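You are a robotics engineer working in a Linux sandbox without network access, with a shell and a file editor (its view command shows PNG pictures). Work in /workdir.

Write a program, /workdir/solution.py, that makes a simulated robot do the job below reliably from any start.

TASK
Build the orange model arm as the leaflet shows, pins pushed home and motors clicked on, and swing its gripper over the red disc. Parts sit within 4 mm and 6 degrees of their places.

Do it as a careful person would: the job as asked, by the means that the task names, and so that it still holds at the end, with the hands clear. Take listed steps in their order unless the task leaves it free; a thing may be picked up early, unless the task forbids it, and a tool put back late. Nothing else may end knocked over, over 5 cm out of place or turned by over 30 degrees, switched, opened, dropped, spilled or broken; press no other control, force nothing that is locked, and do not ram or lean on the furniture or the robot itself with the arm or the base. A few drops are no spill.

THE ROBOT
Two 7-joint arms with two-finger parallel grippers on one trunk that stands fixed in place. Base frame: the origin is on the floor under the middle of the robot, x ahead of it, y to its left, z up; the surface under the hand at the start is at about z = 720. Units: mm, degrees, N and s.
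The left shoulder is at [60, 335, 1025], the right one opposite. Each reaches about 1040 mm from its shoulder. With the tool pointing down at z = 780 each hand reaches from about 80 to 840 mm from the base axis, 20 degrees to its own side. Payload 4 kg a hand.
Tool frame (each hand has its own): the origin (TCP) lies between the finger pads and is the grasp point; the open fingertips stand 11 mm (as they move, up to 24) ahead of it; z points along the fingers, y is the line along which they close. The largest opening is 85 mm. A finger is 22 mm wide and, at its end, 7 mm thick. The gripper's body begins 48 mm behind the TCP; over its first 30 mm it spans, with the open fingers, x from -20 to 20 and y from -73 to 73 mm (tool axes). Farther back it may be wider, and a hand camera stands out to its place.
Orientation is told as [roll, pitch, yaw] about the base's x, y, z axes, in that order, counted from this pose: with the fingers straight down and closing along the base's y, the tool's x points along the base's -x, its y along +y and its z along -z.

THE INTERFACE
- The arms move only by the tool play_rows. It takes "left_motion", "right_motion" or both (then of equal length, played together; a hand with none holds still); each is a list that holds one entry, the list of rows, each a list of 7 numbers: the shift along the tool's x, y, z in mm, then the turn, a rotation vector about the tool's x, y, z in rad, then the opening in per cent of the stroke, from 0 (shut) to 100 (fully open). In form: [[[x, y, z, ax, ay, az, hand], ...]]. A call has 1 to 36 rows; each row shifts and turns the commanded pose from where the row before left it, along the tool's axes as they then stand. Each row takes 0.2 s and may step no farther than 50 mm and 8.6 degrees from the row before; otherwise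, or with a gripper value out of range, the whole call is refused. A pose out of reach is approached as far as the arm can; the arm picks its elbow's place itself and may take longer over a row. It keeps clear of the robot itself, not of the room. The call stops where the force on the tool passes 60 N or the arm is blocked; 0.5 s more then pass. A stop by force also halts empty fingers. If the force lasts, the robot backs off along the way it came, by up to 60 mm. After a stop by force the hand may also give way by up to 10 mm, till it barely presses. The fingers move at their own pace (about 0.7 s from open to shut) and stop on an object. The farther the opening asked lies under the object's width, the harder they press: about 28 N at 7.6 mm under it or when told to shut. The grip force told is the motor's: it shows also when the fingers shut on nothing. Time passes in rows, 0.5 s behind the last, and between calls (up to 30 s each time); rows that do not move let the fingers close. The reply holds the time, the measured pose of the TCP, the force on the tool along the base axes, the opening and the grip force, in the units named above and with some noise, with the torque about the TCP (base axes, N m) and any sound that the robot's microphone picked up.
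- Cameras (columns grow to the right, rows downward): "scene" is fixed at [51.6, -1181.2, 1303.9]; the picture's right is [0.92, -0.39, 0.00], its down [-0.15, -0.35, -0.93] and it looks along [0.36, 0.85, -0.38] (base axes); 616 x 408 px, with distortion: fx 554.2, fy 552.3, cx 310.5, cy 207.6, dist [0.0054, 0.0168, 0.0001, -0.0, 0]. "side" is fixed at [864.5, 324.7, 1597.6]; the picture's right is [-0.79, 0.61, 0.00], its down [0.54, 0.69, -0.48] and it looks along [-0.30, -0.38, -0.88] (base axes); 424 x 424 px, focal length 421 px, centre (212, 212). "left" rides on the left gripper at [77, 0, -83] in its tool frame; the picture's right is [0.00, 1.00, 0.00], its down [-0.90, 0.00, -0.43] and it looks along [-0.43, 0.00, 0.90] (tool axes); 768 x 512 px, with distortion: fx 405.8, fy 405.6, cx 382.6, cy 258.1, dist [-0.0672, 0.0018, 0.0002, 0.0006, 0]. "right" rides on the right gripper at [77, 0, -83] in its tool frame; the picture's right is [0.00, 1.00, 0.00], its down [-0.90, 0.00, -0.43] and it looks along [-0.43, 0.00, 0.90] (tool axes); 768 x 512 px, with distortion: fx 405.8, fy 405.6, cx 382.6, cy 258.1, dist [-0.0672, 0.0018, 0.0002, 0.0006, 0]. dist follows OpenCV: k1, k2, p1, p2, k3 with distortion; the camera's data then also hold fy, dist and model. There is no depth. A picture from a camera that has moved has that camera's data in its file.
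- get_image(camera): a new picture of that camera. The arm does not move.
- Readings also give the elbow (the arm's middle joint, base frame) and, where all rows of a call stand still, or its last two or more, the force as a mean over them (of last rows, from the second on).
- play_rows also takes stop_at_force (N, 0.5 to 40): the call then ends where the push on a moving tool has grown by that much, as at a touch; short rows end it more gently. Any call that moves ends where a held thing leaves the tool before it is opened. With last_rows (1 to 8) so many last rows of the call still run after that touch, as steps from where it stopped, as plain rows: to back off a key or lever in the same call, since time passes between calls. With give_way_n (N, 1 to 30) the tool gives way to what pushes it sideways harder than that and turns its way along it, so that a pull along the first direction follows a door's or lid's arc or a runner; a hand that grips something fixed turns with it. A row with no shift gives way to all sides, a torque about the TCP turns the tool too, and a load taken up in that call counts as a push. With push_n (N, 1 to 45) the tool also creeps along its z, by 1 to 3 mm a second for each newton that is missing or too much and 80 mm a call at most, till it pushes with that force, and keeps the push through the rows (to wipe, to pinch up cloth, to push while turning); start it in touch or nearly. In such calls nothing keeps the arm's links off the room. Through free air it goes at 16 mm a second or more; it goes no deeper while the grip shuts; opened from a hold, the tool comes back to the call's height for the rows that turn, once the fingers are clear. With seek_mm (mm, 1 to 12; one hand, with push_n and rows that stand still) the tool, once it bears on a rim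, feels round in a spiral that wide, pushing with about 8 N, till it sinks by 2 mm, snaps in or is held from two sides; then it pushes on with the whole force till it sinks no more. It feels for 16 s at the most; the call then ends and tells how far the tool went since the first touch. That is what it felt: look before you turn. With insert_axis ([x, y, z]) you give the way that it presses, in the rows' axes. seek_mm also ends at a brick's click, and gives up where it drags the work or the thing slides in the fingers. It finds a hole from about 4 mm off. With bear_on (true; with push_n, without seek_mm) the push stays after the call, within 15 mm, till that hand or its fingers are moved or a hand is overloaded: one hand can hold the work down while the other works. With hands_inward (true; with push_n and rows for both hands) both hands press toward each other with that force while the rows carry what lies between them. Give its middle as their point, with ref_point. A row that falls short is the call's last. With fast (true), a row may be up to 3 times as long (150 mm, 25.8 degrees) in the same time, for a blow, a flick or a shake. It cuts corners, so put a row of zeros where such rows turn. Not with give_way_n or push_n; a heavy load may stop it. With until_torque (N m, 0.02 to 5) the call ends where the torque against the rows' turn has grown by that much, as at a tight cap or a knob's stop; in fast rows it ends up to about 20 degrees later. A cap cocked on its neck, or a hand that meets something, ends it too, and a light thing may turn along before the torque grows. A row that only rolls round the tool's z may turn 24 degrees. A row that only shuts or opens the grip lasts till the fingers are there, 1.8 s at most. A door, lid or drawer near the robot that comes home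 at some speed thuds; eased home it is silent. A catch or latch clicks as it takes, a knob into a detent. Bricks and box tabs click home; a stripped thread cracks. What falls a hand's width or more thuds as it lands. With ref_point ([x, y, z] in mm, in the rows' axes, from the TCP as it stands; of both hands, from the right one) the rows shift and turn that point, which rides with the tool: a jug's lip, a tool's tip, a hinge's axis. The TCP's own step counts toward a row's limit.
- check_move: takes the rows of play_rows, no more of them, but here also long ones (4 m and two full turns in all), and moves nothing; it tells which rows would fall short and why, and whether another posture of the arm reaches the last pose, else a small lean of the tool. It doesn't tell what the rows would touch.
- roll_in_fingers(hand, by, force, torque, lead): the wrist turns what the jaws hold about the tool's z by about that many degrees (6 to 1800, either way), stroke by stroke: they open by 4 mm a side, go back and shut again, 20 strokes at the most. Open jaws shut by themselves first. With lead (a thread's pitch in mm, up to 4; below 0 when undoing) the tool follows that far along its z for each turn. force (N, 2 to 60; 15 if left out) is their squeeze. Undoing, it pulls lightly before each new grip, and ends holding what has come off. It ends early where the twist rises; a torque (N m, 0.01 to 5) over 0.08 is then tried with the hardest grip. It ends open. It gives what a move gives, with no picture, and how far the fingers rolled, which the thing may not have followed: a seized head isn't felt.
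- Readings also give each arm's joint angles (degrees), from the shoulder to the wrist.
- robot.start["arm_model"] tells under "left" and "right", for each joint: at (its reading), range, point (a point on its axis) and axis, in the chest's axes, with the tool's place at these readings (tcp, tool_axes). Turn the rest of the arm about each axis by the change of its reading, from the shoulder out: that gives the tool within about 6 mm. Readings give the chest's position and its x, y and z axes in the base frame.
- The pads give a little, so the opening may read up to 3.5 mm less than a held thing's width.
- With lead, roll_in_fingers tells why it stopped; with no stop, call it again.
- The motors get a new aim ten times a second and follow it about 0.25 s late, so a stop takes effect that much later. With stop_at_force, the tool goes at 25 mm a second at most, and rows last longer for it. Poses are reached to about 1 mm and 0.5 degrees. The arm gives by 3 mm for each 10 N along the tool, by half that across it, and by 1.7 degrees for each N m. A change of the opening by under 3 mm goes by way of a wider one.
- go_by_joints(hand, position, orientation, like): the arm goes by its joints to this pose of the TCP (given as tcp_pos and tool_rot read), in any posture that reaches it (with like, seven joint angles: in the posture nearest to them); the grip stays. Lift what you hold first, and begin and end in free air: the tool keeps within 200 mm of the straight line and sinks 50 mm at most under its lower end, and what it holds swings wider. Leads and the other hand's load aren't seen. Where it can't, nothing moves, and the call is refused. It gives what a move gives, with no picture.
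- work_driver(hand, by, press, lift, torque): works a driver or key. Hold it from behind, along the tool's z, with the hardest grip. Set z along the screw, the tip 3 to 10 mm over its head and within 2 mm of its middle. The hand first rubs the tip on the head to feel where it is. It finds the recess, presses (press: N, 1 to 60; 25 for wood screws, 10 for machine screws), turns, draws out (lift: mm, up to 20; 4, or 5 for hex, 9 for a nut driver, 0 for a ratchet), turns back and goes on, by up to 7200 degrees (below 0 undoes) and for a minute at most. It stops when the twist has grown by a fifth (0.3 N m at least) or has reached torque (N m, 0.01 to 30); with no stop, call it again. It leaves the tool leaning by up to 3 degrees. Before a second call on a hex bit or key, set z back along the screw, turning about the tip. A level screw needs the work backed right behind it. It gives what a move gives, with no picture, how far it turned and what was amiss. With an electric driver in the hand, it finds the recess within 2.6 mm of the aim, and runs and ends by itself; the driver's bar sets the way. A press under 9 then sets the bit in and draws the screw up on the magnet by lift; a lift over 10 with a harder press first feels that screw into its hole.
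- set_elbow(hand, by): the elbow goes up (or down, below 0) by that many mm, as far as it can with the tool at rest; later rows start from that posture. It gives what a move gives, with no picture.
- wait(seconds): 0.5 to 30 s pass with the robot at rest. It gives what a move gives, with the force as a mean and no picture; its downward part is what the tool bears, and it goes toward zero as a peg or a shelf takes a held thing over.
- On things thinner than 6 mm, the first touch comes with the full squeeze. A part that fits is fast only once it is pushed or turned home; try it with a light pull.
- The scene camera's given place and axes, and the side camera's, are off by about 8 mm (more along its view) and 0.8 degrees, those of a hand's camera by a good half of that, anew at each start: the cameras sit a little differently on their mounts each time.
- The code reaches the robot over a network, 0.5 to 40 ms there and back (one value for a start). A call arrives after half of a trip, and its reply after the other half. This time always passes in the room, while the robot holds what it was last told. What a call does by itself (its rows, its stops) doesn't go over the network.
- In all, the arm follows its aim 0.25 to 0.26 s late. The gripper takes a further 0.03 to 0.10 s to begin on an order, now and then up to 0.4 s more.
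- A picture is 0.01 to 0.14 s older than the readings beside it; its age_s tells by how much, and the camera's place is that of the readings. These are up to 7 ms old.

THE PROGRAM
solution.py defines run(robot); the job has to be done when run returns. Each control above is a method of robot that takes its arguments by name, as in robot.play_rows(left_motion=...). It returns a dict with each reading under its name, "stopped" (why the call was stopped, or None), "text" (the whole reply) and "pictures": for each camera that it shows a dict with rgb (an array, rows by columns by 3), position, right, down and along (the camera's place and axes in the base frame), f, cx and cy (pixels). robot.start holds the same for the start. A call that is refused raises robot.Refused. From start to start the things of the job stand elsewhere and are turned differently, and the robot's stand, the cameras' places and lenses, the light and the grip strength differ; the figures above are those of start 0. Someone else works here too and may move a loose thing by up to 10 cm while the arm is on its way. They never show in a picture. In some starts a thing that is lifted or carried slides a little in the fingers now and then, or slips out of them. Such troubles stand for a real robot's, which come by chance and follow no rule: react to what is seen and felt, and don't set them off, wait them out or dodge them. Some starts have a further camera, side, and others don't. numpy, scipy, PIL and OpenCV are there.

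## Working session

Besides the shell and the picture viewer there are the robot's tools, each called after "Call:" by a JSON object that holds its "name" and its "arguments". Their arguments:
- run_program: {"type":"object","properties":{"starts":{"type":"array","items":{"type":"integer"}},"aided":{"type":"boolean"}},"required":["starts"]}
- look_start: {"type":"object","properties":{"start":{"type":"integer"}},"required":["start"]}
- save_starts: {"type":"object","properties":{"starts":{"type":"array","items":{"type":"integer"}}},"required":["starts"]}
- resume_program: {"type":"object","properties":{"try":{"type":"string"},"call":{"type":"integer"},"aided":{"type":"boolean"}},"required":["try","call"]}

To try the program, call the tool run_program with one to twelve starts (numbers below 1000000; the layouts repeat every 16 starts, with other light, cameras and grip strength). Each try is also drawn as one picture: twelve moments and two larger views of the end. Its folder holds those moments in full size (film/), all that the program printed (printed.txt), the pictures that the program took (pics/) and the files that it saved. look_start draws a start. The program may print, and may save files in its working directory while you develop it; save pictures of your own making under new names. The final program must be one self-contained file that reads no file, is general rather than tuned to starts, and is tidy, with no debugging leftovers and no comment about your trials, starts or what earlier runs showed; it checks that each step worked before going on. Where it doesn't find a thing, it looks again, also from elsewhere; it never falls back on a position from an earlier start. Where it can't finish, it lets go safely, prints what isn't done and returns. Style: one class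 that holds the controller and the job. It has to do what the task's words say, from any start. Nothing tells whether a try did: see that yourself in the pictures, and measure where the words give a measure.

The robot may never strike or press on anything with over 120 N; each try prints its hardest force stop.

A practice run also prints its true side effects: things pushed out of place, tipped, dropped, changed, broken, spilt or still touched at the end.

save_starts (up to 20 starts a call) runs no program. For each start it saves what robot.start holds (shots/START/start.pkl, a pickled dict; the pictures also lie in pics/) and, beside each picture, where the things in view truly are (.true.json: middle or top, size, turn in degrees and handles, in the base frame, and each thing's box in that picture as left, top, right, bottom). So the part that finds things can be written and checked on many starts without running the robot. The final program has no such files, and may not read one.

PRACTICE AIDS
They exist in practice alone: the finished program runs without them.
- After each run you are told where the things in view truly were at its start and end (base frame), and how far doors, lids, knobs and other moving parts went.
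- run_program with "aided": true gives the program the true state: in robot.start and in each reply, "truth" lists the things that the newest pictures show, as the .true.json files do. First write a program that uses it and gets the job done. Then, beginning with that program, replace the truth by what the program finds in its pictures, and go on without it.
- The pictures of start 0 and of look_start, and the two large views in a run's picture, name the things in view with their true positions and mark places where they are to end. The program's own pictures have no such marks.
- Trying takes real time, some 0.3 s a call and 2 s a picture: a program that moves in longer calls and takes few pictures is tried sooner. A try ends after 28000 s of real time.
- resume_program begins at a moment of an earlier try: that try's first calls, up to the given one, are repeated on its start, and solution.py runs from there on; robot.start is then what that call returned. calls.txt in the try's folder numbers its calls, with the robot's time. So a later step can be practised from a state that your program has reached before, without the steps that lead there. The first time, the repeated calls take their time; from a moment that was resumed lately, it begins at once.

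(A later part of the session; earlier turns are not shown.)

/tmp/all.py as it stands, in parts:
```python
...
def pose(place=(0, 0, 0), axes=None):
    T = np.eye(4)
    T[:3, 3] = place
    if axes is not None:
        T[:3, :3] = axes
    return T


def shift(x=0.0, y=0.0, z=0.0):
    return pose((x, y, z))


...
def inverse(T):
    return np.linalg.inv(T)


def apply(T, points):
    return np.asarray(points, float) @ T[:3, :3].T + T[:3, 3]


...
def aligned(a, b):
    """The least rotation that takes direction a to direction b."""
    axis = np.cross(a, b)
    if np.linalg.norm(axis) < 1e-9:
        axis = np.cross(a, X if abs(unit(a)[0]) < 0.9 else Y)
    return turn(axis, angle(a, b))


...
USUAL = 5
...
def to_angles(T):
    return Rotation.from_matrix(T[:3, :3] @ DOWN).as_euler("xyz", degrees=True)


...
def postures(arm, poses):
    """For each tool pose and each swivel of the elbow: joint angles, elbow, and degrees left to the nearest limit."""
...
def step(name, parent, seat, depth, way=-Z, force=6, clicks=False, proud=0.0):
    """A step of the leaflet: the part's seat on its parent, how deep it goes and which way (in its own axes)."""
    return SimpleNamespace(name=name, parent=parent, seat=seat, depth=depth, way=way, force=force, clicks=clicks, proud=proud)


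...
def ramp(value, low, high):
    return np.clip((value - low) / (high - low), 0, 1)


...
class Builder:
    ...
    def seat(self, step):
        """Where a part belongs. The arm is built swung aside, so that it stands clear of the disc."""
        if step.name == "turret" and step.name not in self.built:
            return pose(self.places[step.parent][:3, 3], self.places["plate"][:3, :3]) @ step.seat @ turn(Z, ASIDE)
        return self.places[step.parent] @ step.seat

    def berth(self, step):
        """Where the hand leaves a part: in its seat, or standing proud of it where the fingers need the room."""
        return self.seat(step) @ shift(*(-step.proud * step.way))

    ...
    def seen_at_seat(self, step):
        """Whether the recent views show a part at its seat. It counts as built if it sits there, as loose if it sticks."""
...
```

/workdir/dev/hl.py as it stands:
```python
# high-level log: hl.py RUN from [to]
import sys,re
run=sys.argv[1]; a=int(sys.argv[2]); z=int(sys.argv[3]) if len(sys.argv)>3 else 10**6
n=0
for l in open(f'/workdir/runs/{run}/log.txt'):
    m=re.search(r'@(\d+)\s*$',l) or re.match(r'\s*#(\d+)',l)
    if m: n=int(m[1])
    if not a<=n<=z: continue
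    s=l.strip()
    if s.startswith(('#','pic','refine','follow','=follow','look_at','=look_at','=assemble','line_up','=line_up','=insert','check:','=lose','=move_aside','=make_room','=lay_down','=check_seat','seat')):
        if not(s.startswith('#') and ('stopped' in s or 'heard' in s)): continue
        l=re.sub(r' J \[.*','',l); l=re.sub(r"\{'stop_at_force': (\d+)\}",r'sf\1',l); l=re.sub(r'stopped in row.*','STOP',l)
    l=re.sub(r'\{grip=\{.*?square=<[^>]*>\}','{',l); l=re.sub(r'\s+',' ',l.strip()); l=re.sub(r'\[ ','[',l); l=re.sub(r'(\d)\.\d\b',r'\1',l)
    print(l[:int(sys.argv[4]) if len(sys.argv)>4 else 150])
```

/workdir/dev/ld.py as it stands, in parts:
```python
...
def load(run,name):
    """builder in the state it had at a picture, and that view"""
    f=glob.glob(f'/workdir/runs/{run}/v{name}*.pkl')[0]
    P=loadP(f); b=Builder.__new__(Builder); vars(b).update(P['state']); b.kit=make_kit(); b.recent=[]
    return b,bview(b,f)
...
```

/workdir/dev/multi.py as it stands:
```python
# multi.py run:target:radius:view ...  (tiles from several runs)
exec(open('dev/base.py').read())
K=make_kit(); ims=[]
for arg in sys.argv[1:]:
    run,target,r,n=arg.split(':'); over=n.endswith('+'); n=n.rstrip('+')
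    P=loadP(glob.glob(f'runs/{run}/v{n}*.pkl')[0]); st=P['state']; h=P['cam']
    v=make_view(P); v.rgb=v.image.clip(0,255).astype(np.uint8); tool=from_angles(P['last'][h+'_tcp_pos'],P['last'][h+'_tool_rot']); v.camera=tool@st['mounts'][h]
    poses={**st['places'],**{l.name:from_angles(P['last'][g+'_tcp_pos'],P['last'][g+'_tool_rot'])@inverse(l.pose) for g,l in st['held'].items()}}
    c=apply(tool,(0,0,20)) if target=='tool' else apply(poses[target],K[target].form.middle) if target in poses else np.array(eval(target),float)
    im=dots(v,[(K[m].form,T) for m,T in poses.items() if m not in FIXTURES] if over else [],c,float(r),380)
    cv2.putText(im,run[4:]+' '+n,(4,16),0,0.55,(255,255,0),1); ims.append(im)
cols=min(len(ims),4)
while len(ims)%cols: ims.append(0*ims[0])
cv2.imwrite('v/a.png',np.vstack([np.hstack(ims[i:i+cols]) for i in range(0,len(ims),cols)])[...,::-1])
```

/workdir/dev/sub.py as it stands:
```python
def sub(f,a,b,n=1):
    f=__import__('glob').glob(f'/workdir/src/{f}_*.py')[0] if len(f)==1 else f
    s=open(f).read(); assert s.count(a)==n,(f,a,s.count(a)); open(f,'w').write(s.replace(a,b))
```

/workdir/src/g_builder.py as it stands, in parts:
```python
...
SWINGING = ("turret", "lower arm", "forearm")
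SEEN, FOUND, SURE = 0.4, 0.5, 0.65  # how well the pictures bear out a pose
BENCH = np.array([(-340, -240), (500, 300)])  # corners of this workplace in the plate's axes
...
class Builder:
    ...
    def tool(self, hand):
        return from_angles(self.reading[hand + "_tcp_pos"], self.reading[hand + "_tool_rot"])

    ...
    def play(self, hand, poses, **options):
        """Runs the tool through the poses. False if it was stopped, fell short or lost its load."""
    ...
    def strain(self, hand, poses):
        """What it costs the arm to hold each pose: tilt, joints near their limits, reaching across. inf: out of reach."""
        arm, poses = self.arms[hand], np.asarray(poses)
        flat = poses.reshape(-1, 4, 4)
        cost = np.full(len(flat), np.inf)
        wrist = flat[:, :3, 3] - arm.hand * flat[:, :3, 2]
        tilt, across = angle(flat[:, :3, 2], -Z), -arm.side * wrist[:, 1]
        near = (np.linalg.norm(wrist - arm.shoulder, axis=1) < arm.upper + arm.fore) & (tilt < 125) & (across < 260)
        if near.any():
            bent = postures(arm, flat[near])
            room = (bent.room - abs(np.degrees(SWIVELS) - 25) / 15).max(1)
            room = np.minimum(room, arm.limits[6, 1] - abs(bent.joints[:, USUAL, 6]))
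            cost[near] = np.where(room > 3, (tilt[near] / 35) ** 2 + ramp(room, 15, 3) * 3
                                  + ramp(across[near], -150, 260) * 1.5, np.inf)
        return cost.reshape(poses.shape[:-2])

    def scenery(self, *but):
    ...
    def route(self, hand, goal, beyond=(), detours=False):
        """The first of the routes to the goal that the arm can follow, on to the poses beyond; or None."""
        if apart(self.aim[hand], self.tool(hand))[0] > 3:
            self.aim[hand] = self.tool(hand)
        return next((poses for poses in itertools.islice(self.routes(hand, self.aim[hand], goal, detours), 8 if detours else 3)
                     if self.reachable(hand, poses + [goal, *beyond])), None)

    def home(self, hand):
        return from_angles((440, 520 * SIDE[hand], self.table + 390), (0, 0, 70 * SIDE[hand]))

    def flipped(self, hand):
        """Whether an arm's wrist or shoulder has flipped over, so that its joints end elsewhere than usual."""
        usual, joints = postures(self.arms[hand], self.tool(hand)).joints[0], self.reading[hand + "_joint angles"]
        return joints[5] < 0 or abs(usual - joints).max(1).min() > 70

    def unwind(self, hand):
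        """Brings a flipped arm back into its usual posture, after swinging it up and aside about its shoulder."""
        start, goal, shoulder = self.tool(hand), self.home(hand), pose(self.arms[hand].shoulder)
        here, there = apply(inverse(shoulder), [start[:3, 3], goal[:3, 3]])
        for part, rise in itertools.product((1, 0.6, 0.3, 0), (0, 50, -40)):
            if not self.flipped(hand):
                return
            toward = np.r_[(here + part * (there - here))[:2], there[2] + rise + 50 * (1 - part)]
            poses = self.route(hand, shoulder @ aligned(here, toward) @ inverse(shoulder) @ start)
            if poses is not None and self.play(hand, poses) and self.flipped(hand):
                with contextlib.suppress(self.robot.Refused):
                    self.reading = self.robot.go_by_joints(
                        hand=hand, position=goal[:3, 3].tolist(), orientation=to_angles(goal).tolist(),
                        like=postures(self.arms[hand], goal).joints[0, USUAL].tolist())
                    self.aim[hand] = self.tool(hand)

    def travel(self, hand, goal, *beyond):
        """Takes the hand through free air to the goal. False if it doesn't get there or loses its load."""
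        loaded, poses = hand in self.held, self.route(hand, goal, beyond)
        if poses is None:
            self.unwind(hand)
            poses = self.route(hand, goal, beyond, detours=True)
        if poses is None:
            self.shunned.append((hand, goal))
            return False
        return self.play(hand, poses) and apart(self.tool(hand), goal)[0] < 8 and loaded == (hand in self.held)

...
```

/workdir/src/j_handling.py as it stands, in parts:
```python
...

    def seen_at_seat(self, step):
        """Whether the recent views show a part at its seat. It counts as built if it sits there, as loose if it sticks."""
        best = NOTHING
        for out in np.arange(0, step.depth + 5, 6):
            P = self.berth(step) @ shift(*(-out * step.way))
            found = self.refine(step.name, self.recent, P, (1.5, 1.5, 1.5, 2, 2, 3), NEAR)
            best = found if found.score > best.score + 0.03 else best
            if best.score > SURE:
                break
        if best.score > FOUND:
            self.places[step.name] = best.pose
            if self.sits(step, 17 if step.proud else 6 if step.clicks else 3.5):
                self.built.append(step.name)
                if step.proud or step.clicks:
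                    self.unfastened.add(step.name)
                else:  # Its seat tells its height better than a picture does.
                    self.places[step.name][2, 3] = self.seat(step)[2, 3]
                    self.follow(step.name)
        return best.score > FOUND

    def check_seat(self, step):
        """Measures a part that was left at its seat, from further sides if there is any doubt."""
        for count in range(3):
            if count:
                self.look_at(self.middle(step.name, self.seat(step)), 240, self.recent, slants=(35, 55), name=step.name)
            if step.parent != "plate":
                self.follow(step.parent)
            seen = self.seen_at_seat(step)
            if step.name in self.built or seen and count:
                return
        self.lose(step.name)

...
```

```bash
cd /workdir && cat > /tmp/e1.py <<'E'
exec(open('/workdir/dev/sub.py').read())
sub('g','''            cost[near] = np.where(room > 3, (tilt[near] / 35) ** 2 + ramp(room, 15, 3) * 3
                                  + ramp(across[near], -150, 260) * 1.5, np.inf)
''','''            cost[near] = np.where(room > 3, (tilt[near] / 35) ** 2 + ramp(room, 15, 3) * 3
                                  + ramp(abs(bent.joints[:, USUAL, 4]), 110, 160) * 3
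                                  + ramp(across[near], -150, 260) * 1.5, np.inf)
''')
sub('g',"8 if detours else 3)","12 if detours else 3)")
s=open('/workdir/src/g_builder.py').read()
a=s.index('    def unwind(self, hand):'); z=s.index('        if poses is None:\n            self.shunned')
new='''    def unwind(self, hand):
        """Frees an arm that is flipped or wound up: swings it up and aside about its shoulder, then goes home by joints."""
        start, goal, shoulder = self.tool(hand), self.home(hand), pose(self.arms[hand].shoulder)
        here, there = apply(inverse(shoulder), [start[:3, 3], goal[:3, 3]])
        for part, rise in itertools.product((1, 0.6, 0.3, 0), (0, 50, -40)):
            if not self.flipped(hand) and self.route(hand, goal) is not None:
                return
            toward = np.r_[(here + part * (there - here))[:2], there[2] + rise + 50 * (1 - part)]
            poses = self.route(hand, shoulder @ aligned(here, toward) @ inverse(shoulder) @ start)
            if poses is not None and self.play(hand, poses) and (self.flipped(hand) or self.route(hand, goal) is None):
                with contextlib.suppress(self.robot.Refused):
                    self.reading = self.robot.go_by_joints(
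                        hand=hand, position=goal[:3, 3].tolist(), orientation=to_angles(goal).tolist(),
                        like=postures(self.arms[hand], goal).joints[0, USUAL].tolist())
                    self.aim[hand] = self.tool(hand)

    def travel(self, hand, goal, *beyond):
        """Takes the hand through free air to the goal. False if it doesn't get there or loses its load."""
        loaded, poses = hand in self.held, self.route(hand, goal, beyond)
        if poses is None and not self.flipped(hand):
            poses = self.route(hand, goal, beyond, detours=True)
        if poses is None:
            self.unwind(hand)
            poses = self.route(hand, goal, beyond, detours=True)
'''
open('/workdir/src/g_builder.py','w').write(s[:a]+new+s[z:])
# pins home
sub('j','''        for out in np.arange(0, step.depth + 5, 6):
            P = self.berth(step) @ shift(*(-out * step.way))
''','''        for out in np.arange(0, step.depth + step.proud + 5, step.proud or 6):
            P = self.seat(step) @ shift(*(-out * step.way))
''')
sub('j','''        if best.score > FOUND:
            self.places[step.name] = best.pose
''','''        if best.score > least:
            self.places[step.name] = best.pose
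''')
sub('j','''        return best.score > FOUND
''','''        return best.score > least
''')
sub('j','''    def seen_at_seat(self, step):''','''    def seen_at_seat(self, step, least=FOUND):''')
sub('j','''            seen = self.seen_at_seat(step)
''','''            seen = self.seen_at_seat(step, GLARING if step.proud and count == 2 else FOUND)
''')
sub('g','''SEEN, FOUND, SURE = 0.4, 0.5, 0.65  # how well the pictures bear out a pose''','''GLARING, SEEN, FOUND, SURE = 0.25, 0.4, 0.5, 0.65  # how well the pictures bear out a pose''')
E
python3 /tmp/e1.py; sed -n '/def unwind/,/def park/p' src/g_builder.py | tail -22; grep -n "^45[2-6]\b" runs/025_start54/calls.txt; ls runs/025_start54/s4[46]*; python3 dev/hl.py 025_start51 417 470 150 | head; grep -A40 "inspect( .* @417" runs/025_start51/log.txt | grep "refine shoulder" | head -3;  python3 dev/multi.py "025_start51:shoulder pin:60:420+" "025_start51:shoulder pin:60:423+" "025_start58:blue motor:60:686+"  "025_start58:blue motor:60:689+" 2>&1 | tail -3; ls runs/025_start51/v4[12]* runs/025_start58/v6[89]*
```

```text
            poses = self.route(hand, shoulder @ aligned(here, toward) @ inverse(shoulder) @ start)
            if poses is not None and self.play(hand, poses) and (self.flipped(hand) or self.route(hand, goal) is None):
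                with contextlib.suppress(self.robot.Refused):
                    self.reading = self.robot.go_by_joints(
                        hand=hand, position=goal[:3, 3].tolist(), orientation=to_angles(goal).tolist(),
                        like=postures(self.arms[hand], goal).joints[0, USUAL].tolist())
                    self.aim[hand] = self.tool(hand)

    def travel(self, hand, goal, *beyond):
        """Takes the hand through free air to the goal. False if it doesn't get there or loses its load."""
        loaded, poses = hand in self.held, self.route(hand, goal, beyond)
        if poses is None and not self.flipped(hand):
            poses = self.route(hand, goal, beyond, detours=True)
        if poses is None:
            self.unwind(hand)
            poses = self.route(hand, goal, beyond, detours=True)
        if poses is None:
            self.shunned.append((hand, goal))
            return False
        return self.play(hand, poses) and apart(self.tool(hand), goal)[0] < 8 and loaded == (hand in self.held)

    def park(self, hand):
452:452 811.5 s check_move
453:453 813.5 s play_rows
454:454 814.9 s play_rows
455:455 814.9 s get_image
456:456 815.1 s check_move
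runs/025_start54/s446.pkl
runs/025_start54/s466.pkl
assemble( forearm ) @417
inspect( [1 1 0.03 1 1 3] ) @417
check_seat( shoulder pin ) @429
lose( shoulder pin ) @435
=inspect None cpu 39
assemble( shoulder pin ) @435
find( shoulder pin ) @435
recognise( shoulder pin [v438l] ) = {pose=<[754 221 730] [-158 88 -85]> score=0.35 share=0.86} cpu 16
recognise( shoulder pin [v438l v442l] ) = {pose=<[540 2 746] [0. -0. 0]> score=0.29 share=1.00} cpu 14
recognise( shoulder pin [v442l v445l] ) = {pose=<[586 170 728] [41 88 38]> score=0.36 share=1.01} cpu 20
       refine shoulder pin 0.08 1.09 <[559.1 113.9 796.5] [ -90.2   -0.2 -116.9]> d [ 0.5  0.  -0.8] [-0.1 -0.6  0. ]
    P=loadP(glob.glob(f'runs/{run}/v{n}*.pkl')[0]); st=P['state']; h=P['cam']
            ~~~~~~~~~~~~~~~~~~~~~~~~~~~~~~~~~~^^^
IndexError: list index out of range
runs/025_start51/v411l.pkl
runs/025_start51/v417r.pkl
runs/025_start51/v420r.pkl
runs/025_start51/v424r.pkl
runs/025_start51/v429l.pkl
runs/025_start58/v680r.pkl
runs/025_start58/v683r.pkl
runs/025_start58/v686r.pkl
runs/025_start58/v690r.pkl
runs/025_start58/v695l.pkl
runs/025_start58/v698l.pkl
```

```bash
cd /workdir && ls && wc -l src/*.py && cat dev/mk.sh && cat dev/x3.py && cat dev/x6.py && ls dev
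```

```text
dev
pics
runs
shots
solution.py
src
start0
v
   250 src/a_geometry.py
    67 src/b_arm.py
   138 src/c_vision.py
   118 src/d_parts.py
   127 src/e_kit.py
   248 src/f_search.py
   299 src/g_builder.py
   257 src/h_seeing.py
   159 src/i_planning.py
   448 src/j_handling.py
    89 src/k_job.py
  2200 total
#!/bin/bash
cd /workdir; cat src/[a-k]_*.py dev/harness.py "$@" > solution.py; python3 -m py_compile solution.py; rm -rf __pycache__
def run(robot):
    r=Spy(robot); b=Builder(r)
    try: b.run()
    except Exception as e: log(traceback.format_exc()); print('EXC',repr(e))
    if 'gripper' in b.built: log('swing left',b.swing_left())
    finish(b)
# stress: forced drops while carrying (practice only)
DROPS=4
_rows=Builder.rows; _travel=Builder.travel; _play=Builder.play
def travel(b,hand,goal,*beyond):
    b.drop_now = hand in b.held and b.held[hand].name in b.to_drop
    try: return _travel(b,hand,goal,*beyond)
    finally: b.drop_now=False
def play(b,hand,poses,**o):
    if getattr(b,'drop_now',False) and hand in b.held and len(poses)>5:
        b.drop_now=False; name=b.held[hand].name; b.to_drop.remove(name)
        poses=list(poses)+[poses[-1]]*5
        b.drop_at=int(b.rng.integers(0,min(len(poses),36)-6)); print('DROP',name,b.drop_at,len(poses),poses[b.drop_at+1][:3,3].round())
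    return _play(b,hand,poses,**o)
def rows(b,hand,poses):
    R=_rows(b,hand,poses); k=getattr(b,'drop_at',None)
    if k is not None:
        b.drop_at=None
        for r in R[hand+'_motion'][0][k:k+3]: r[6]=min(100,100*(b.held[hand].width+5)/OPEN)
    return R
Builder.travel=travel; Builder.play=play; Builder.rows=rows
def run(robot):
    r=Spy(robot); b=Builder(r)
    b.rng=np.random.default_rng(int(robot.start['pictures']['left']['rgb'].sum())); HEAVY=['pedestal','turret','cradle','disc','lower arm','forearm']; b.to_drop=list(b.rng.choice(HEAVY,3,replace=False))+list(b.rng.choice([n for n in STEP if n not in HEAVY],1))
    try: b.run()
    except Exception as e: log(traceback.format_exc()); print('EXC',repr(e))
    if 'gripper' in b.built: log('swing left',b.swing_left())
    finish(b)
base.py
cal.pkl
cam.py
dims.json
dry.py
fitlib.py
found0.pkl
harness.py
hl.py
items.pkl
items2.pkl
last.sh
ld.py
lg.py
lib0.py
lib1.py
lib2.py
mc.py
mk.sh
models.py
mont.py
mosaic.py
multi.py
pins.py
poses.pkl
rests.py
seeks.py
show.py
slides.py
sub.py
t1.py
t10.py
t11.py
t12.py
t13.py
t14.py
t15.py
t16.py
t17.py
t18.py
t19.py
t2.py
t20.py
t21.py
t22.py
t3.py
t4.py
t40.py
t41.py
t42.py
t43.py
t44.py
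t5.py
t6.py
t7.py
t8.py
t9.py
x1.py
x2.py
x3.py
x4.py
x5.py
x6.py
```

```bash
cd /workdir && cat src/g_builder.py src/h_seeing.py
```

```text
# ---------------------------------------------------------------- the job

OTHER = {"left": "right", "right": "left"}
OPEN = 85.0
HOVER = 70.0
ASIDE = -25.0
FIXTURES = ("plate", "stand", "leaflet")
SWINGING = ("turret", "lower arm", "forearm")
GLARING, SEEN, FOUND, SURE = 0.25, 0.4, 0.5, 0.65  # how well the pictures bear out a pose
BENCH = np.array([(-340, -240), (500, 300)])  # corners of this workplace in the plate's axes

# How sure a pose is before a fit: mm along and degrees about three axes.
RESTING = (15, 15, 0.03, 0.03, 0.03, 12)
LEANING = (8, 8, 8, 10, 10, 10)
GRIPPED = (3, 0.3, 3, 1, 6, 1)
SEATED = (1, 1, 0.03, 1, 1, 3)
SWUNG = (3, 3, 1, 1.5, 1.5, 3)
SWAYED = (3, 3, 1.5, 3, 3, 4)

# How far from a thing's outline each step of a fit looks for edges (pixels).
NEAR = (8, 5, 3, 2, 2)
WIDE = (12, 10, 8, 6, 4, 2.5, 2, 2)

STILL = (np.zeros(3),)  # the path of a hand that stays where it is
NOTHING = SimpleNamespace(pose=None, score=0.0, share=0.0)


class Stuck(Exception):
    """The job cannot go on."""


def cheapest(costs, judge, bound=np.inf, enough=np.inf):
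    """The best option below the bound, where judge(k) makes option k with a cost of at least costs[k], or None."""
    best = None
    for k in np.argsort(costs):
        if costs[k] >= bound or not enough:
            break
        option = judge(k)
        enough -= bool(option)
        if option and option.cost < bound:
            best, bound = option, option.cost
    return best


def grid(xs, ys, zs):
    return np.stack(np.meshgrid(xs, ys, zs), -1).reshape(-1, 3).astype(float)


def backed(T, distance):
    """A tool pose drawn back along the fingers."""
    return T @ shift(z=-distance)


class Builder:
    """Finds the parts of the model arm, puts them together as the leaflet shows, and swings the arm over the disc."""

    def __init__(self, robot):
        self.robot, self.reading = robot, robot.start
        self.kit = make_kit()
        self.arms = {hand: measure_arm(robot.start, hand) for hand in SIDE}
        self.aim = {hand: self.tool(hand) for hand in SIDE}
        self.opening = dict.fromkeys(SIDE, OPEN)
        self.mounts = {hand: inverse(self.aim[hand]) @ told_pose(robot.start["pictures"][hand]) for hand in SIDE}
        self.table = 720.0
        self.unknown_height = 265.0
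        self.places = {}
        self.held = {}
        self.missing = {}
        self.built = []
        self.unfastened = set()
        self.recent = []
        self.shunned = []
        self.misses = dict.fromkeys(STEP, 0)
        self.clicks = 0
        self.jolted = False

    # ------------------------------------------------------------ moving

    def tool(self, hand):
        return from_angles(self.reading[hand + "_tcp_pos"], self.reading[hand + "_tool_rot"])

    def width(self, hand):
        return float(np.clip(self.reading[hand + "_grip_width"], 0, OPEN))

    def holder(self, name):
        return next((hand for hand, load in self.held.items() if load.name == name), None)

    def rows(self, hand, poses):
        chain = [self.aim[hand], *poses]
        return {hand + "_motion": [[[*map(float, to_step(inverse(a) @ b)), 100 * self.opening[hand] / OPEN]
                                    for a, b in zip(chain, poses)]]}

    def play(self, hand, poses, **options):
        """Runs the tool through the poses. False if it was stopped, fell short or lost its load."""
        for first in range(0, len(poses), 36):
            self.reading = self.robot.play_rows(**self.rows(hand, poses[first:first + 36]), **options)
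            self.clicks += sum("heard" in line and ("snap" in line or "click" in line)
                               for line in self.reading["text"].splitlines())
            through = not self.reading["stopped"] and "out of reach" not in self.reading["text"]
            self.aim[hand] = poses[first:first + 36][-1] if through and "push_n" not in options else self.tool(hand)
            if hand in self.held and not through and self.width(hand) < self.held[hand].width - 5:
                self.reading = self.robot.wait(seconds=0.7)
            for each in [each for each in self.held if self.width(each) < 2.5]:
                name = self.held.pop(each).name
                print(f"The {name} slipped out of the fingers.")
                self.missing[name] = shift(*self.tool(each)[:2, 3], self.table) @ self.kit[name].rests[0]
                self.jolted, through = True, False
            if not through:
                return False
        return True

    @staticmethod
    def line(A, B, pace=40.0, long_way=False):
        distance, degrees = apart(A, B)
        count = max(distance / pace, (360 - degrees if long_way else degrees) / 7, 1)
        while True:
            poses = between(A, B, int(np.ceil(count)), long_way)
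            if max(apart(a, b)[1] for a, b in zip([A, *poses], poses)) < 8.3:
                return list(poses)
            count *= 1.15

    def move(self, hand, T, pace=20.0, **options):
        return self.play(hand, self.line(self.aim[hand], T, pace), **options)

    def set_fingers(self, hand, opening):
        if abs(opening - self.opening[hand]) > 0.5:
            self.opening[hand] = float(opening)
            self.play(hand, [self.aim[hand]] * 2)

    def creep(self, hand, T, way, stages):
        """Comes up to T along a way, correcting at each stage what friction in the joints has left over."""
        for count, back in enumerate((*stages, 0, 0, 0)):
            now = self.tool(hand)
            error = T[:3, 3] - now[:3, 3]
            if count > len(stages) and np.linalg.norm(np.cross(error, way)) < 0.45 and abs(error @ way) < 1:
                break
            self.aim[hand] = now
            if not self.move(hand, shift(*(-way * back)) @ T, 10, stop_at_force=6):
                return False
        return True

    def strain(self, hand, poses):
        """What it costs the arm to hold each pose: tilt, joints near their limits, reaching across. inf: out of reach."""
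        arm, poses = self.arms[hand], np.asarray(poses)
        flat = poses.reshape(-1, 4, 4)
        cost = np.full(len(flat), np.inf)
        wrist = flat[:, :3, 3] - arm.hand * flat[:, :3, 2]
        tilt, across = angle(flat[:, :3, 2], -Z), -arm.side * wrist[:, 1]
        near = (np.linalg.norm(wrist - arm.shoulder, axis=1) < arm.upper + arm.fore) & (tilt < 125) & (across < 260)
        if near.any():
            bent = postures(arm, flat[near])
            room = (bent.room - abs(np.degrees(SWIVELS) - 25) / 15).max(1)
            room = np.minimum(room, arm.limits[6, 1] - abs(bent.joints[:, USUAL, 6]))
            cost[near] = np.where(room > 3, (tilt[near] / 35) ** 2 + ramp(room, 15, 3) * 3
                                  + ramp(abs(bent.joints[:, USUAL, 4]), 110, 160) * 3
                                  + ramp(across[near], -150, 260) * 1.5, np.inf)
        return cost.reshape(poses.shape[:-2])

    def scenery(self, *but):
        """Shape and pose of every known thing."""
        poses = {**self.places, **{load.name: self.tool(hand) @ inverse(load.pose) for hand, load in self.held.items()}}
        return [(self.kit[name].form, T) for name, T in poses.items() if name not in but]

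    def obstacles(self, *but):
        """Points on every thing, a missing one where it was last, and fences where the neighbours' work begins."""
        clouds = [placed(self.kit[name], T) for name, T in {**self.places, **self.missing}.items() if name not in but]
        for xs in ((-420, -440), (500, 520, 560, 600)) if "plate" in self.places else ():
            fence = apply(self.places["plate"], grid(xs, np.arange(-100, 400, 15), np.arange(10, 101, 15)))
            clouds.append(SimpleNamespace(**extent(fence)))
        return clouds

    def height(self, form, T):
        return (form.points @ T[2, :3]).min() + T[2, 3] - self.table - self.unknown_height

    def bodies(self, hand, T):
        """The hand, and its load if it has one, each with its pose when the tool is at T."""
        loads = [self.held[hand]] if hand in self.held else []
        return [(hand_body(2 * round(self.width(hand) / 2)), T)] + [(self.kit[load.name], T @ inverse(load.pose))
                                                                    for load in loads]

    def clearance(self, hand, T, clouds, limit):
        """How far the hand and its load would stay from the clouds and the table."""
        for body, P in self.bodies(hand, T):
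            limit = least_gap(body.form, P, clouds, min(limit, self.height(body.form, P)))
        return limit

    def leg_maker(self, hand, start, goal, margin):
        """A function that gives the poses from A to B if the arm reaches them and keeps the margin, or else None."""
        arm, other = self.arms[hand], OTHER[hand]
        clouds = self.obstacles() + [placed(body, T) for body, T in self.bodies(other, self.tool(other))]
        ends = [(T, min(8, self.clearance(hand, T, clouds, 10) - 1.5)) for T in (start, goal)]
        least = min(1, postures(arm, start).room.max() - 1)

        def clear(T):
            need = min(margin, *(room + margin / 50 * (np.linalg.norm((T - end)[:2, 3]) + apart(T, end)[1])
                                 for end, room in ends))
            return self.clearance(hand, T, clouds, need + 1) > need

        def leg(A, B):
            for long_way in (False, True):
                poses = self.line(A, B, 16 + margin, long_way)
                bent = postures(arm, [A] + poses)
                if bent.room.max(1).min() >= least and abs(np.diff(bent.joints[:, USUAL, 6])).max() < 200:
                    return poses if all(clear(T) for first in (2, 0, 1, 3) for T in poses[::-1][first::4]) else None

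        return leg

    def routes(self, hand, start, goal, detours):
        """Ways from start to goal that keep clear of things: straight; up, across and down; or by random detours."""
        def joined(corners):
            legs = []
            for A, B in zip(corners, corners[1:]):
                legs.append(leg(A, B) if max(apart(A, B)) > 0.01 else [])
                if legs[-1] is None:
                    return []
            return [[T for poses in legs for T in poses + poses[-1:]]]

        leg = self.leg_maker(hand, start, goal, 22)
        yield from joined([start, goal])
        for lift in (0, 30, 60, 100, 150, 210):
            top = max(start[2, 3], goal[2, 3]) + lift
            yield from joined([start, *(shift(z=top - T[2, 3]) @ T for T in (start, goal)), goal])
        random, trees = np.random.default_rng(len(self.shunned)), ([[start]], [[goal]])
        for margin in (22, 14, 9, 9) if detours else ():
            leg = self.leg_maker(hand, start, goal, margin)
            for side in 50 * (0, 1):
                chain, far = trees[side][random.integers(len(trees[side]))], trees[1 - side]
                inward = unit((self.arms[hand].shoulder - chain[-1][:3, 3]) * (1, 1, 0))
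                way = random.uniform(30, 130) * (0.4 * inward + 0.4 * Z + random.normal(0, 0.5, 3))
                turned = between(chain[-1], far[0][0], 8, random.random() < 0.2)[random.integers(8)]
                T = pose(chain[-1][:3, 3] + way, (turned if random.random() < 0.4 else chain[-1])[:3, :3])
                if leg(chain[-1], T):
                    trees[side].append(chain + [T])
                    for rest in [far[0], far[-1], min(far, key=lambda each: sum(apart(each[-1], T)))][:len(far)]:
                        if leg(T, rest[-1]):
                            corners = (chain + [T] + rest[::-1])[::1 - 2 * side]
                            for k in range(len(corners) - 2, 0, -1):
                                if leg(corners[k - 1], corners[k + 1]):
                                    del corners[k]
                            yield from joined(corners)

    def reachable(self, hand, poses):
        try:
            reply = self.robot.check_move(**self.rows(hand, poses[:-2][::-(len(poses) // 34 + 1)][::-1] + poses[-2:]))
        except self.robot.Refused:
            return False
        return not reply.get(hand + " hand would fall short")

    def route(self, hand, goal, beyond=(), detours=False):
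        """The first of the routes to the goal that the arm can follow, on to the poses beyond; or None."""
        if apart(self.aim[hand], self.tool(hand))[0] > 3:
            self.aim[hand] = self.tool(hand)
        return next((poses for poses in itertools.islice(self.routes(hand, self.aim[hand], goal, detours), 12 if detours else 3)
                     if self.reachable(hand, poses + [goal, *beyond])), None)

    def home(self, hand):
        return from_angles((440, 520 * SIDE[hand], self.table + 390), (0, 0, 70 * SIDE[hand]))

    def flipped(self, hand):
        """Whether an arm's wrist or shoulder has flipped over, so that its joints end elsewhere than usual."""
        usual, joints = postures(self.arms[hand], self.tool(hand)).joints[0], self.reading[hand + "_joint angles"]
        return joints[5] < 0 or abs(usual - joints).max(1).min() > 70

    def unwind(self, hand):
        """Frees an arm that is flipped or wound up: swings it up and aside about its shoulder, then goes home by joints."""
        start, goal, shoulder = self.tool(hand), self.home(hand), pose(self.arms[hand].shoulder)
        here, there = apply(inverse(shoulder), [start[:3, 3], goal[:3, 3]])
        for part, rise in itertools.product((1, 0.6, 0.3, 0), (0, 50, -40)):
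            if not self.flipped(hand) and self.route(hand, goal) is not None:
                return
            toward = np.r_[(here + part * (there - here))[:2], there[2] + rise + 50 * (1 - part)]
            poses = self.route(hand, shoulder @ aligned(here, toward) @ inverse(shoulder) @ start)
            if poses is not None and self.play(hand, poses) and (self.flipped(hand) or self.route(hand, goal) is None):
                with contextlib.suppress(self.robot.Refused):
                    self.reading = self.robot.go_by_joints(
                        hand=hand, position=goal[:3, 3].tolist(), orientation=to_angles(goal).tolist(),
                        like=postures(self.arms[hand], goal).joints[0, USUAL].tolist())
                    self.aim[hand] = self.tool(hand)

    def travel(self, hand, goal, *beyond):
        """Takes the hand through free air to the goal. False if it doesn't get there or loses its load."""
        loaded, poses = hand in self.held, self.route(hand, goal, beyond)
        if poses is None and not self.flipped(hand):
            poses = self.route(hand, goal, beyond, detours=True)
        if poses is None:
            self.unwind(hand)
            poses = self.route(hand, goal, beyond, detours=True)
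        if poses is None:
            self.shunned.append((hand, goal))
            return False
        return self.play(hand, poses) and apart(self.tool(hand), goal)[0] < 8 and loaded == (hand in self.held)

    def park(self, hand):
        """Takes a hand out of the other's way."""
        if apart(self.tool(hand), self.home(hand))[0] > 30 and self.travel(hand, self.home(hand)):
< truncated lines 298-312 >
... self.recent = self.recent[-5:] + [self.view_of(hand, self.robot.get_image(camera=hand)["pictures"][hand])]
        return self.recent[-1]

    def look_at(self, target, distance, unlike=(), hands=tuple(SIDE), slants=(10, 30), ways=range(0, 360, 30), name=None,
                along=None):
        """A picture of a spot, from a free place that differs from the views given: a list of one view, or of none.

        name: the thing at the spot. along: a line that the camera should look along.
        """
        eyes = [turn(Z, way) @ turn(Y, slant) @ shift(z=distance) for slant in slants for way in ways]
        poses = np.array([pose(target) @ eye @ turn(X, 180) @ roll @ inverse(CAMERA) for eye in eyes for roll in ROUND[::2]])
        hands = [hand for hand in hands if hand not in self.held]
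        spots, form = target + grid(*[(-12, 12)] * 2, (0, 15)), hand_shape(round(OPEN))
        clouds = self.obstacles() + [placed(body, T) for hand in self.held for body, T in self.bodies(hand, self.tool(hand))]
        screens = [(hand_shape(round(self.width(hand))), self.tool(hand), 1.5) for hand in self.held]
        costs, sights = [np.zeros(0)], unit((poses @ CAMERA)[:, :3, 3] - target)
        for hand in hands:
            cost = self.strain(hand, poses) + np.array([np.dot(apart(self.aim[hand], T), (1 / 400, 1 / 120)) for T in poses])
            if along is not None:
                cost += 8 * (1 - abs(sights @ along))
            for view in unlike:
                cost += 4 * ramp(angle(sights, view.camera[:3, 3] - target), 45, 10)
                cost += 3 * (view.hand == hand) * ramp(np.array([apart(view.tool, T)[1] for T in poses]), 90, 20)
            costs.append(cost)
        costs = np.concatenate(costs)

        def judge(k):
            hand, T = hands[k // len(poses)], poses[k % len(poses)]
            eye = SimpleNamespace(screens=screens, camera=T @ CAMERA)
            if min(least_gap(form, T, clouds, 26), self.height(form, T)) > 25:
                return SimpleNamespace(k=k, hand=hand, pose=T,
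                                       cost=costs[k] + 8 * covered(eye, spots, self.scenery(name, "plate")).mean())

        for _ in range(3):
            best = cheapest(costs, judge)
            if best is None:
                break
            if (OTHER[best.hand] in self.held or self.park(OTHER[best.hand])) and self.travel(best.hand, best.pose):
                self.set_fingers(best.hand, OPEN)
                return [self.look(best.hand)]
            costs[best.k] = np.inf
        return []

    def middle(self, name, T=None):
        return apply(self.places[name] if T is None else T, self.kit[name].form.middle)

    def refine(self, name, views, T, spread, reaches=(6, 4, 2.5, 2, 2), axes=None):
        """Fits a thing to the views from pose T; the spread is along the room's axes, or those given."""
        thing, others = self.kit[name], self.scenery(name)
        frame = inverse(T) @ (pose(self.middle(name, T)) if axes is None else axes)
        views = best_views(views, apply(T, thing.cloud[::len(thing.cloud) // 20]))
        T = fit(views, thing.form, T, spread, others, reaches, frame)
        score, share = rate(views, thing, T, others)
        return SimpleNamespace(pose=T, score=score, share=share)

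    def overlaps(self, name, T):
        """Whether a thing at T would lie deep in the table or in another known thing."""
        thing = self.kit[name]
        cloud = apply(T, np.vstack([thing.cloud[::5], *(s.middle for s in thing.form.solids)]))
        return cloud[:, 2].min() < self.table - 3 or any(gap(form, P, cloud, 0) < -3.5 for form, P in self.scenery(name))

    def settle_on(self, name, views, T):
        """The best fit near T: lying flat, or else leaning on something."""
        best = self.refine(name, views, T, RESTING, NEAR)
        if 0.15 < best.score < 0.8 and name not in FIXTURES:
            if least_gap(self.kit[name].form, best.pose, self.obstacles(name), 6) < 6:
                leaning = self.refine(name, views, best.pose, LEANING, WIDE)
                if leaning.score > best.score + 0.05:
                    return leaning
        return best

    def search(self, name, views, rests, effort=1):
        """Looks for a thing in the views, lying on the table or the plate in one of the rests."""
        thing = self.kit[name]
        shrink = 4 if thing.form.radius > 100 else 2
        pitch = 2.0 * shrink
        spots = grid(np.arange(340, 1050 if name == "leaflet" else 980, pitch), np.arange(-750, 700, pitch), [self.table])
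        if "plate" in self.places and name != "plate":
            x, y, _ = apply(inverse(self.places["plate"]), spots).T
            spots[:, 2] += 10 * ((abs(x - 70) < 125) & (abs(y) < 60))
            spots = spots[(x > BENCH[0, 0] - 60) & (x < BENCH[1, 0]) & (y > BENCH[0, 1])]
        best = NOTHING
        for rest in rests if views else ():
            rest = shift(*-apply(rest, thing.form.middle)[:2]) @ rest
            radius = np.linalg.norm(apply(rest, thing.form.points)[:, :2], axis=1).max()
            repeats = sum(angle(twin[:3, :3] @ rest[2, :3], rest[2, :3]) < 1 for twin in thing.twins)
            yaws = np.arange(0, 360 / repeats, min(15, np.degrees(1.5 * pitch / radius)))
            if name in FIXTURES:
                yaws = yaws[abs((yaws - heading(X if name == "leaflet" else -Y) + 180) % 360 - 180) < 25]
            for T in match(views, thing, [turn(Z, yaw) @ rest for yaw in yaws], spots, shrink, self.scenery(name), effort,
                           6 * shrink):
                found = self.settle_on(name, views, T)
                if found.score > best.score and found.share > 0.45 and not self.overlaps(name, found.pose):
                    best = found
                if best.score > (0.75 if len(rests) == 1 else 0.82):
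                    return best
        return self.polish(name, views, best) if best.score > 0.3 else best

    def search_tumbled(self, name, views, near):
        """Looks about a spot for a part that has fallen and lies on something or leans on it."""
        thing, best = self.kit[name], NOTHING
        pitch = max(thing.form.radius / 10, 4)
        spots = near + grid(*[np.arange(-250, 251, pitch)] * 2, np.arange(10, 120, pitch))
        for T in match_tumbled(views, thing, spots, self.scenery(name)):
            found = self.refine(name, views, T, LEANING, WIDE)
            if found.score > best.score and found.share > 0.9 and not self.overlaps(name, found.pose):
                best = found
        return best

    def polish(self, name, views, found):
        """Starts a fit anew from a little to each side, in case it has caught on a neighbouring edge."""
        along = unit(found.pose[:3, np.argmax(self.kit[name].form.reach * (abs(found.pose[2, :3]) < 0.7))] * (1, 1, 0))
        nudged = [self.refine(name, views, shift(*(5 * sign * way)) @ found.pose, RESTING, (4, 3, 2, 2))
                  for way in (along, np.cross(Z, along)) for sign in (1, -1)]
        return max([found] + nudged, key=lambda each: each.score)

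    def recognise(self, name, views, effort=1):
        """The best pose of a part in the views: lying as usual, in the rack if it is a pin, or in any other way."""
        rests, options = self.kit[name].rests, []
        for slot in RACK if "pin" in name else ():
            found = self.refine(name, views, self.places["stand"] @ slot, (3, 3, 1, 4, 4, 4))
            if found.score > FOUND and not any(
                    other != name and self.kit[other] is self.kit[name] and misfit(self.kit[name], T, found.pose) < 10
                    for other, T in self.places.items()):
                return found
        options.append(self.search(name, views, rests[:1], effort))
        if options[0].score < 0.68 and effort > 1:
            options.append(self.search(name, views, rests[1:], effort))
        return max(options, key=lambda found: found.score)

    def right_way_up(self, name, views, T):
        """Of a flat, round part at T and the same turned over, the pose that a look at its face bears out."""
        over, marked = FACES[name]
        views = views + self.look_at(self.middle(name, T), 260, slants=(15, 35, 55), along=T[:3, 2])
        poses = [self.refine(name, views, P, LEANING, WIDE).pose for P in (T, T @ over)]
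        return max(poses, key=lambda P: marks_seen(views, marked, P))

    def find(self, name):
        """Looks for a missing part from ever new places: around where it was last, then all over the bench."""
        near, views = np.r_[self.middle(name, self.missing[name])[:2], self.table], []
        tour = sorted(apply(self.places["plate"], grid((-230, 70, 370), (-110, 130), [0])),
                      key=lambda spot: np.linalg.norm(spot - near))
        form = self.kit[name].form
        self.unknown_height = np.clip(2 * form.radius, 60, 120)
        for target in 3 * [near] + 2 * tour:
            views = views[-4:] + self.look_at(target, 380, views[-4:])
            if STEP[name].parent in ("plate", *self.built) and self.seen_at_seat(STEP[name]):
                break
            self.check_around(views[-2:], name)
            found = self.recognise(name, views[-2:], 2)
            if found.score < SURE and len(views) > 1:
                found = max(found, self.search_tumbled(name, views[-3:], target), key=lambda each: each.score)
            if found.score > 0.35:
                views += self.look_at(self.middle(name, found.pose), 255 + form.radius / 2, views[-2:], slants=(15, 35))
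                found = max(self.settle_on(name, views[-3:], found.pose), self.recognise(name, views[-3:], 2),
                            key=lambda each: each.score)
            if found.score > FOUND and found.share > 0.9:
                T = self.right_way_up(name, views[-2:], found.pose) if name in FACES else found.pose
                self.places[name] = shift(z=max(self.table - apply(T, form.points)[:, 2].min(), 0)) @ T
                break
        else:
            raise Stuck(f"the {name} was not found")
        self.unknown_height = 0.0
        del self.missing[name]
        self.check_around(views[-3:], name)

    def lose(self, name):
        """Notes that a part is not where it was thought to be, and so is nothing that stood on it."""
        for each in [each.name for each in STEPS if each.parent == name and each.name in self.built]:
            self.lose(each)
        self.missing[name] = self.places.pop(name)
        self.built = [each for each in self.built if each != name]
        self.unfastened.discard(name)

    def check_around(self, views, but):
        """Follows the loose parts that the views show well, and notes those that are gone."""
        for name in [name for name in self.places if name not in (but, *FIXTURES, *self.built)]:
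            score, share = rate(views, self.kit[name], self.places[name], self.scenery(name))
            if share > 0.8 and score < 0.3:
                found = self.refine(name, views, self.places[name], RESTING, (10, 6, 4, 2.5, 2))
                if found.score > FOUND:
                    self.places[name] = found.pose
                elif found.score < 0.3:
                    self.lose(name)

    def gauge(self, views, names, reaches, seen=None):
        """Fits the mounts of both cameras, the table's height and the named things to the views."""
        for reach in reaches:
            things = [(self.kit[name].form, self.places[name]) for name in names]
            self.mounts, poses, rise = calibrate(views, things, self.mounts, reach, seen)
            self.places.update(zip(names, poses))
            self.table, seen = self.table + rise, None
            for view in views:
                view.camera = view.tool @ self.mounts[view.hand]

    def find_fixture(self, name, views, target, distance, **aspect):
        """Finds the plate, the stand or the leaflet in the last views, taking more of them if need be."""
        for count in range(6):
            found = [self.search(name, [view], self.kit[name].rests, 2) for view in views[-1 if count else 0:]]
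            if any(each.score > 0.4 for each in found):
                self.places[name] = max(found, key=lambda each: each.score).pose
                return views
            views = views + self.look_at(target + 150 * Y * (0, 1, -1)[count % 3], distance, views, **aspect)
        raise Stuck(f"the {name} was not found")

    def tour(self):
        """Finds the plate and the leaflet, then takes pictures of the plate from all sides and of the whole bench."""
        views = [self.view_of(hand, self.robot.start["pictures"][hand]) for hand in SIDE]
        views = self.find_fixture("plate", views, np.array([620, 0, self.table]), 480)
        centre, gauges = self.middle("plate"), []
        views += self.find_fixture("leaflet", [], np.array([880, centre[1], self.table + 100]), 540,
                                   hands=["right"], slants=(45, 55), ways=(165, 180, 195))
        self.unknown_height = 120.0
        for hand, x in (("right", 760), ("right", 450), ("right", None), ("left", None), ("left", 450), ("left", 760)):
            if x:
                views += self.look_at(np.array([x, centre[1] + 300 * SIDE[hand], self.table]), 400, [], [hand], (10, 25, 40))
            else:
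                for _ in range(3):
                    gauges += self.look_at(centre, 320, gauges, [hand], (15, 30))
        return views, gauges

    def survey(self, views, gauges):
        """Gauges both hand cameras on the plate, finds every part, and gauges the cameras again on them all."""
        seen = [self.refine("plate", [view], self.places["plate"], (15, 15, 15, 1.5, 1.5, 3),
                            (24, 16, 10, 6, 4, 2.5, 2)).pose for view in gauges]
        self.gauge(gauges, ["plate"], (2, 4, 3, 2), seen)
        views = views + gauges
        for view in views:
            view.camera = view.tool @ self.mounts[view.hand]
        self.places["leaflet"] = self.refine("leaflet", views, self.places["leaflet"], RESTING, (14, 9, 6, 4, 2.5)).pose
        self.places["leaflet"][2, 3] = self.table
        stand = self.refine("stand", views, self.places["plate"] @ shift(-220, -15), RESTING)
        if stand.score > 0.35:
            self.places["stand"] = stand.pose
        else:
            self.find_fixture("stand", views, stand.pose[:3, 3], 330)
        self.gauge(views, ["plate", "stand"], (4, 2.5))
        for effort, least in ((1, 0.62), (3, FOUND)):
            for name in [name for name in self.kit if name not in self.places]:
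                found = self.recognise(name, views, effort)
                if found.score > least:
                    self.places[name] = found.pose
            self.gauge(views, [name for name in self.places if name != "leaflet"], (2.5, 2))
        self.missing = {name: pose(self.middle("plate")) for name in self.kit if name not in self.places}
        self.unknown_height = 0.0
```

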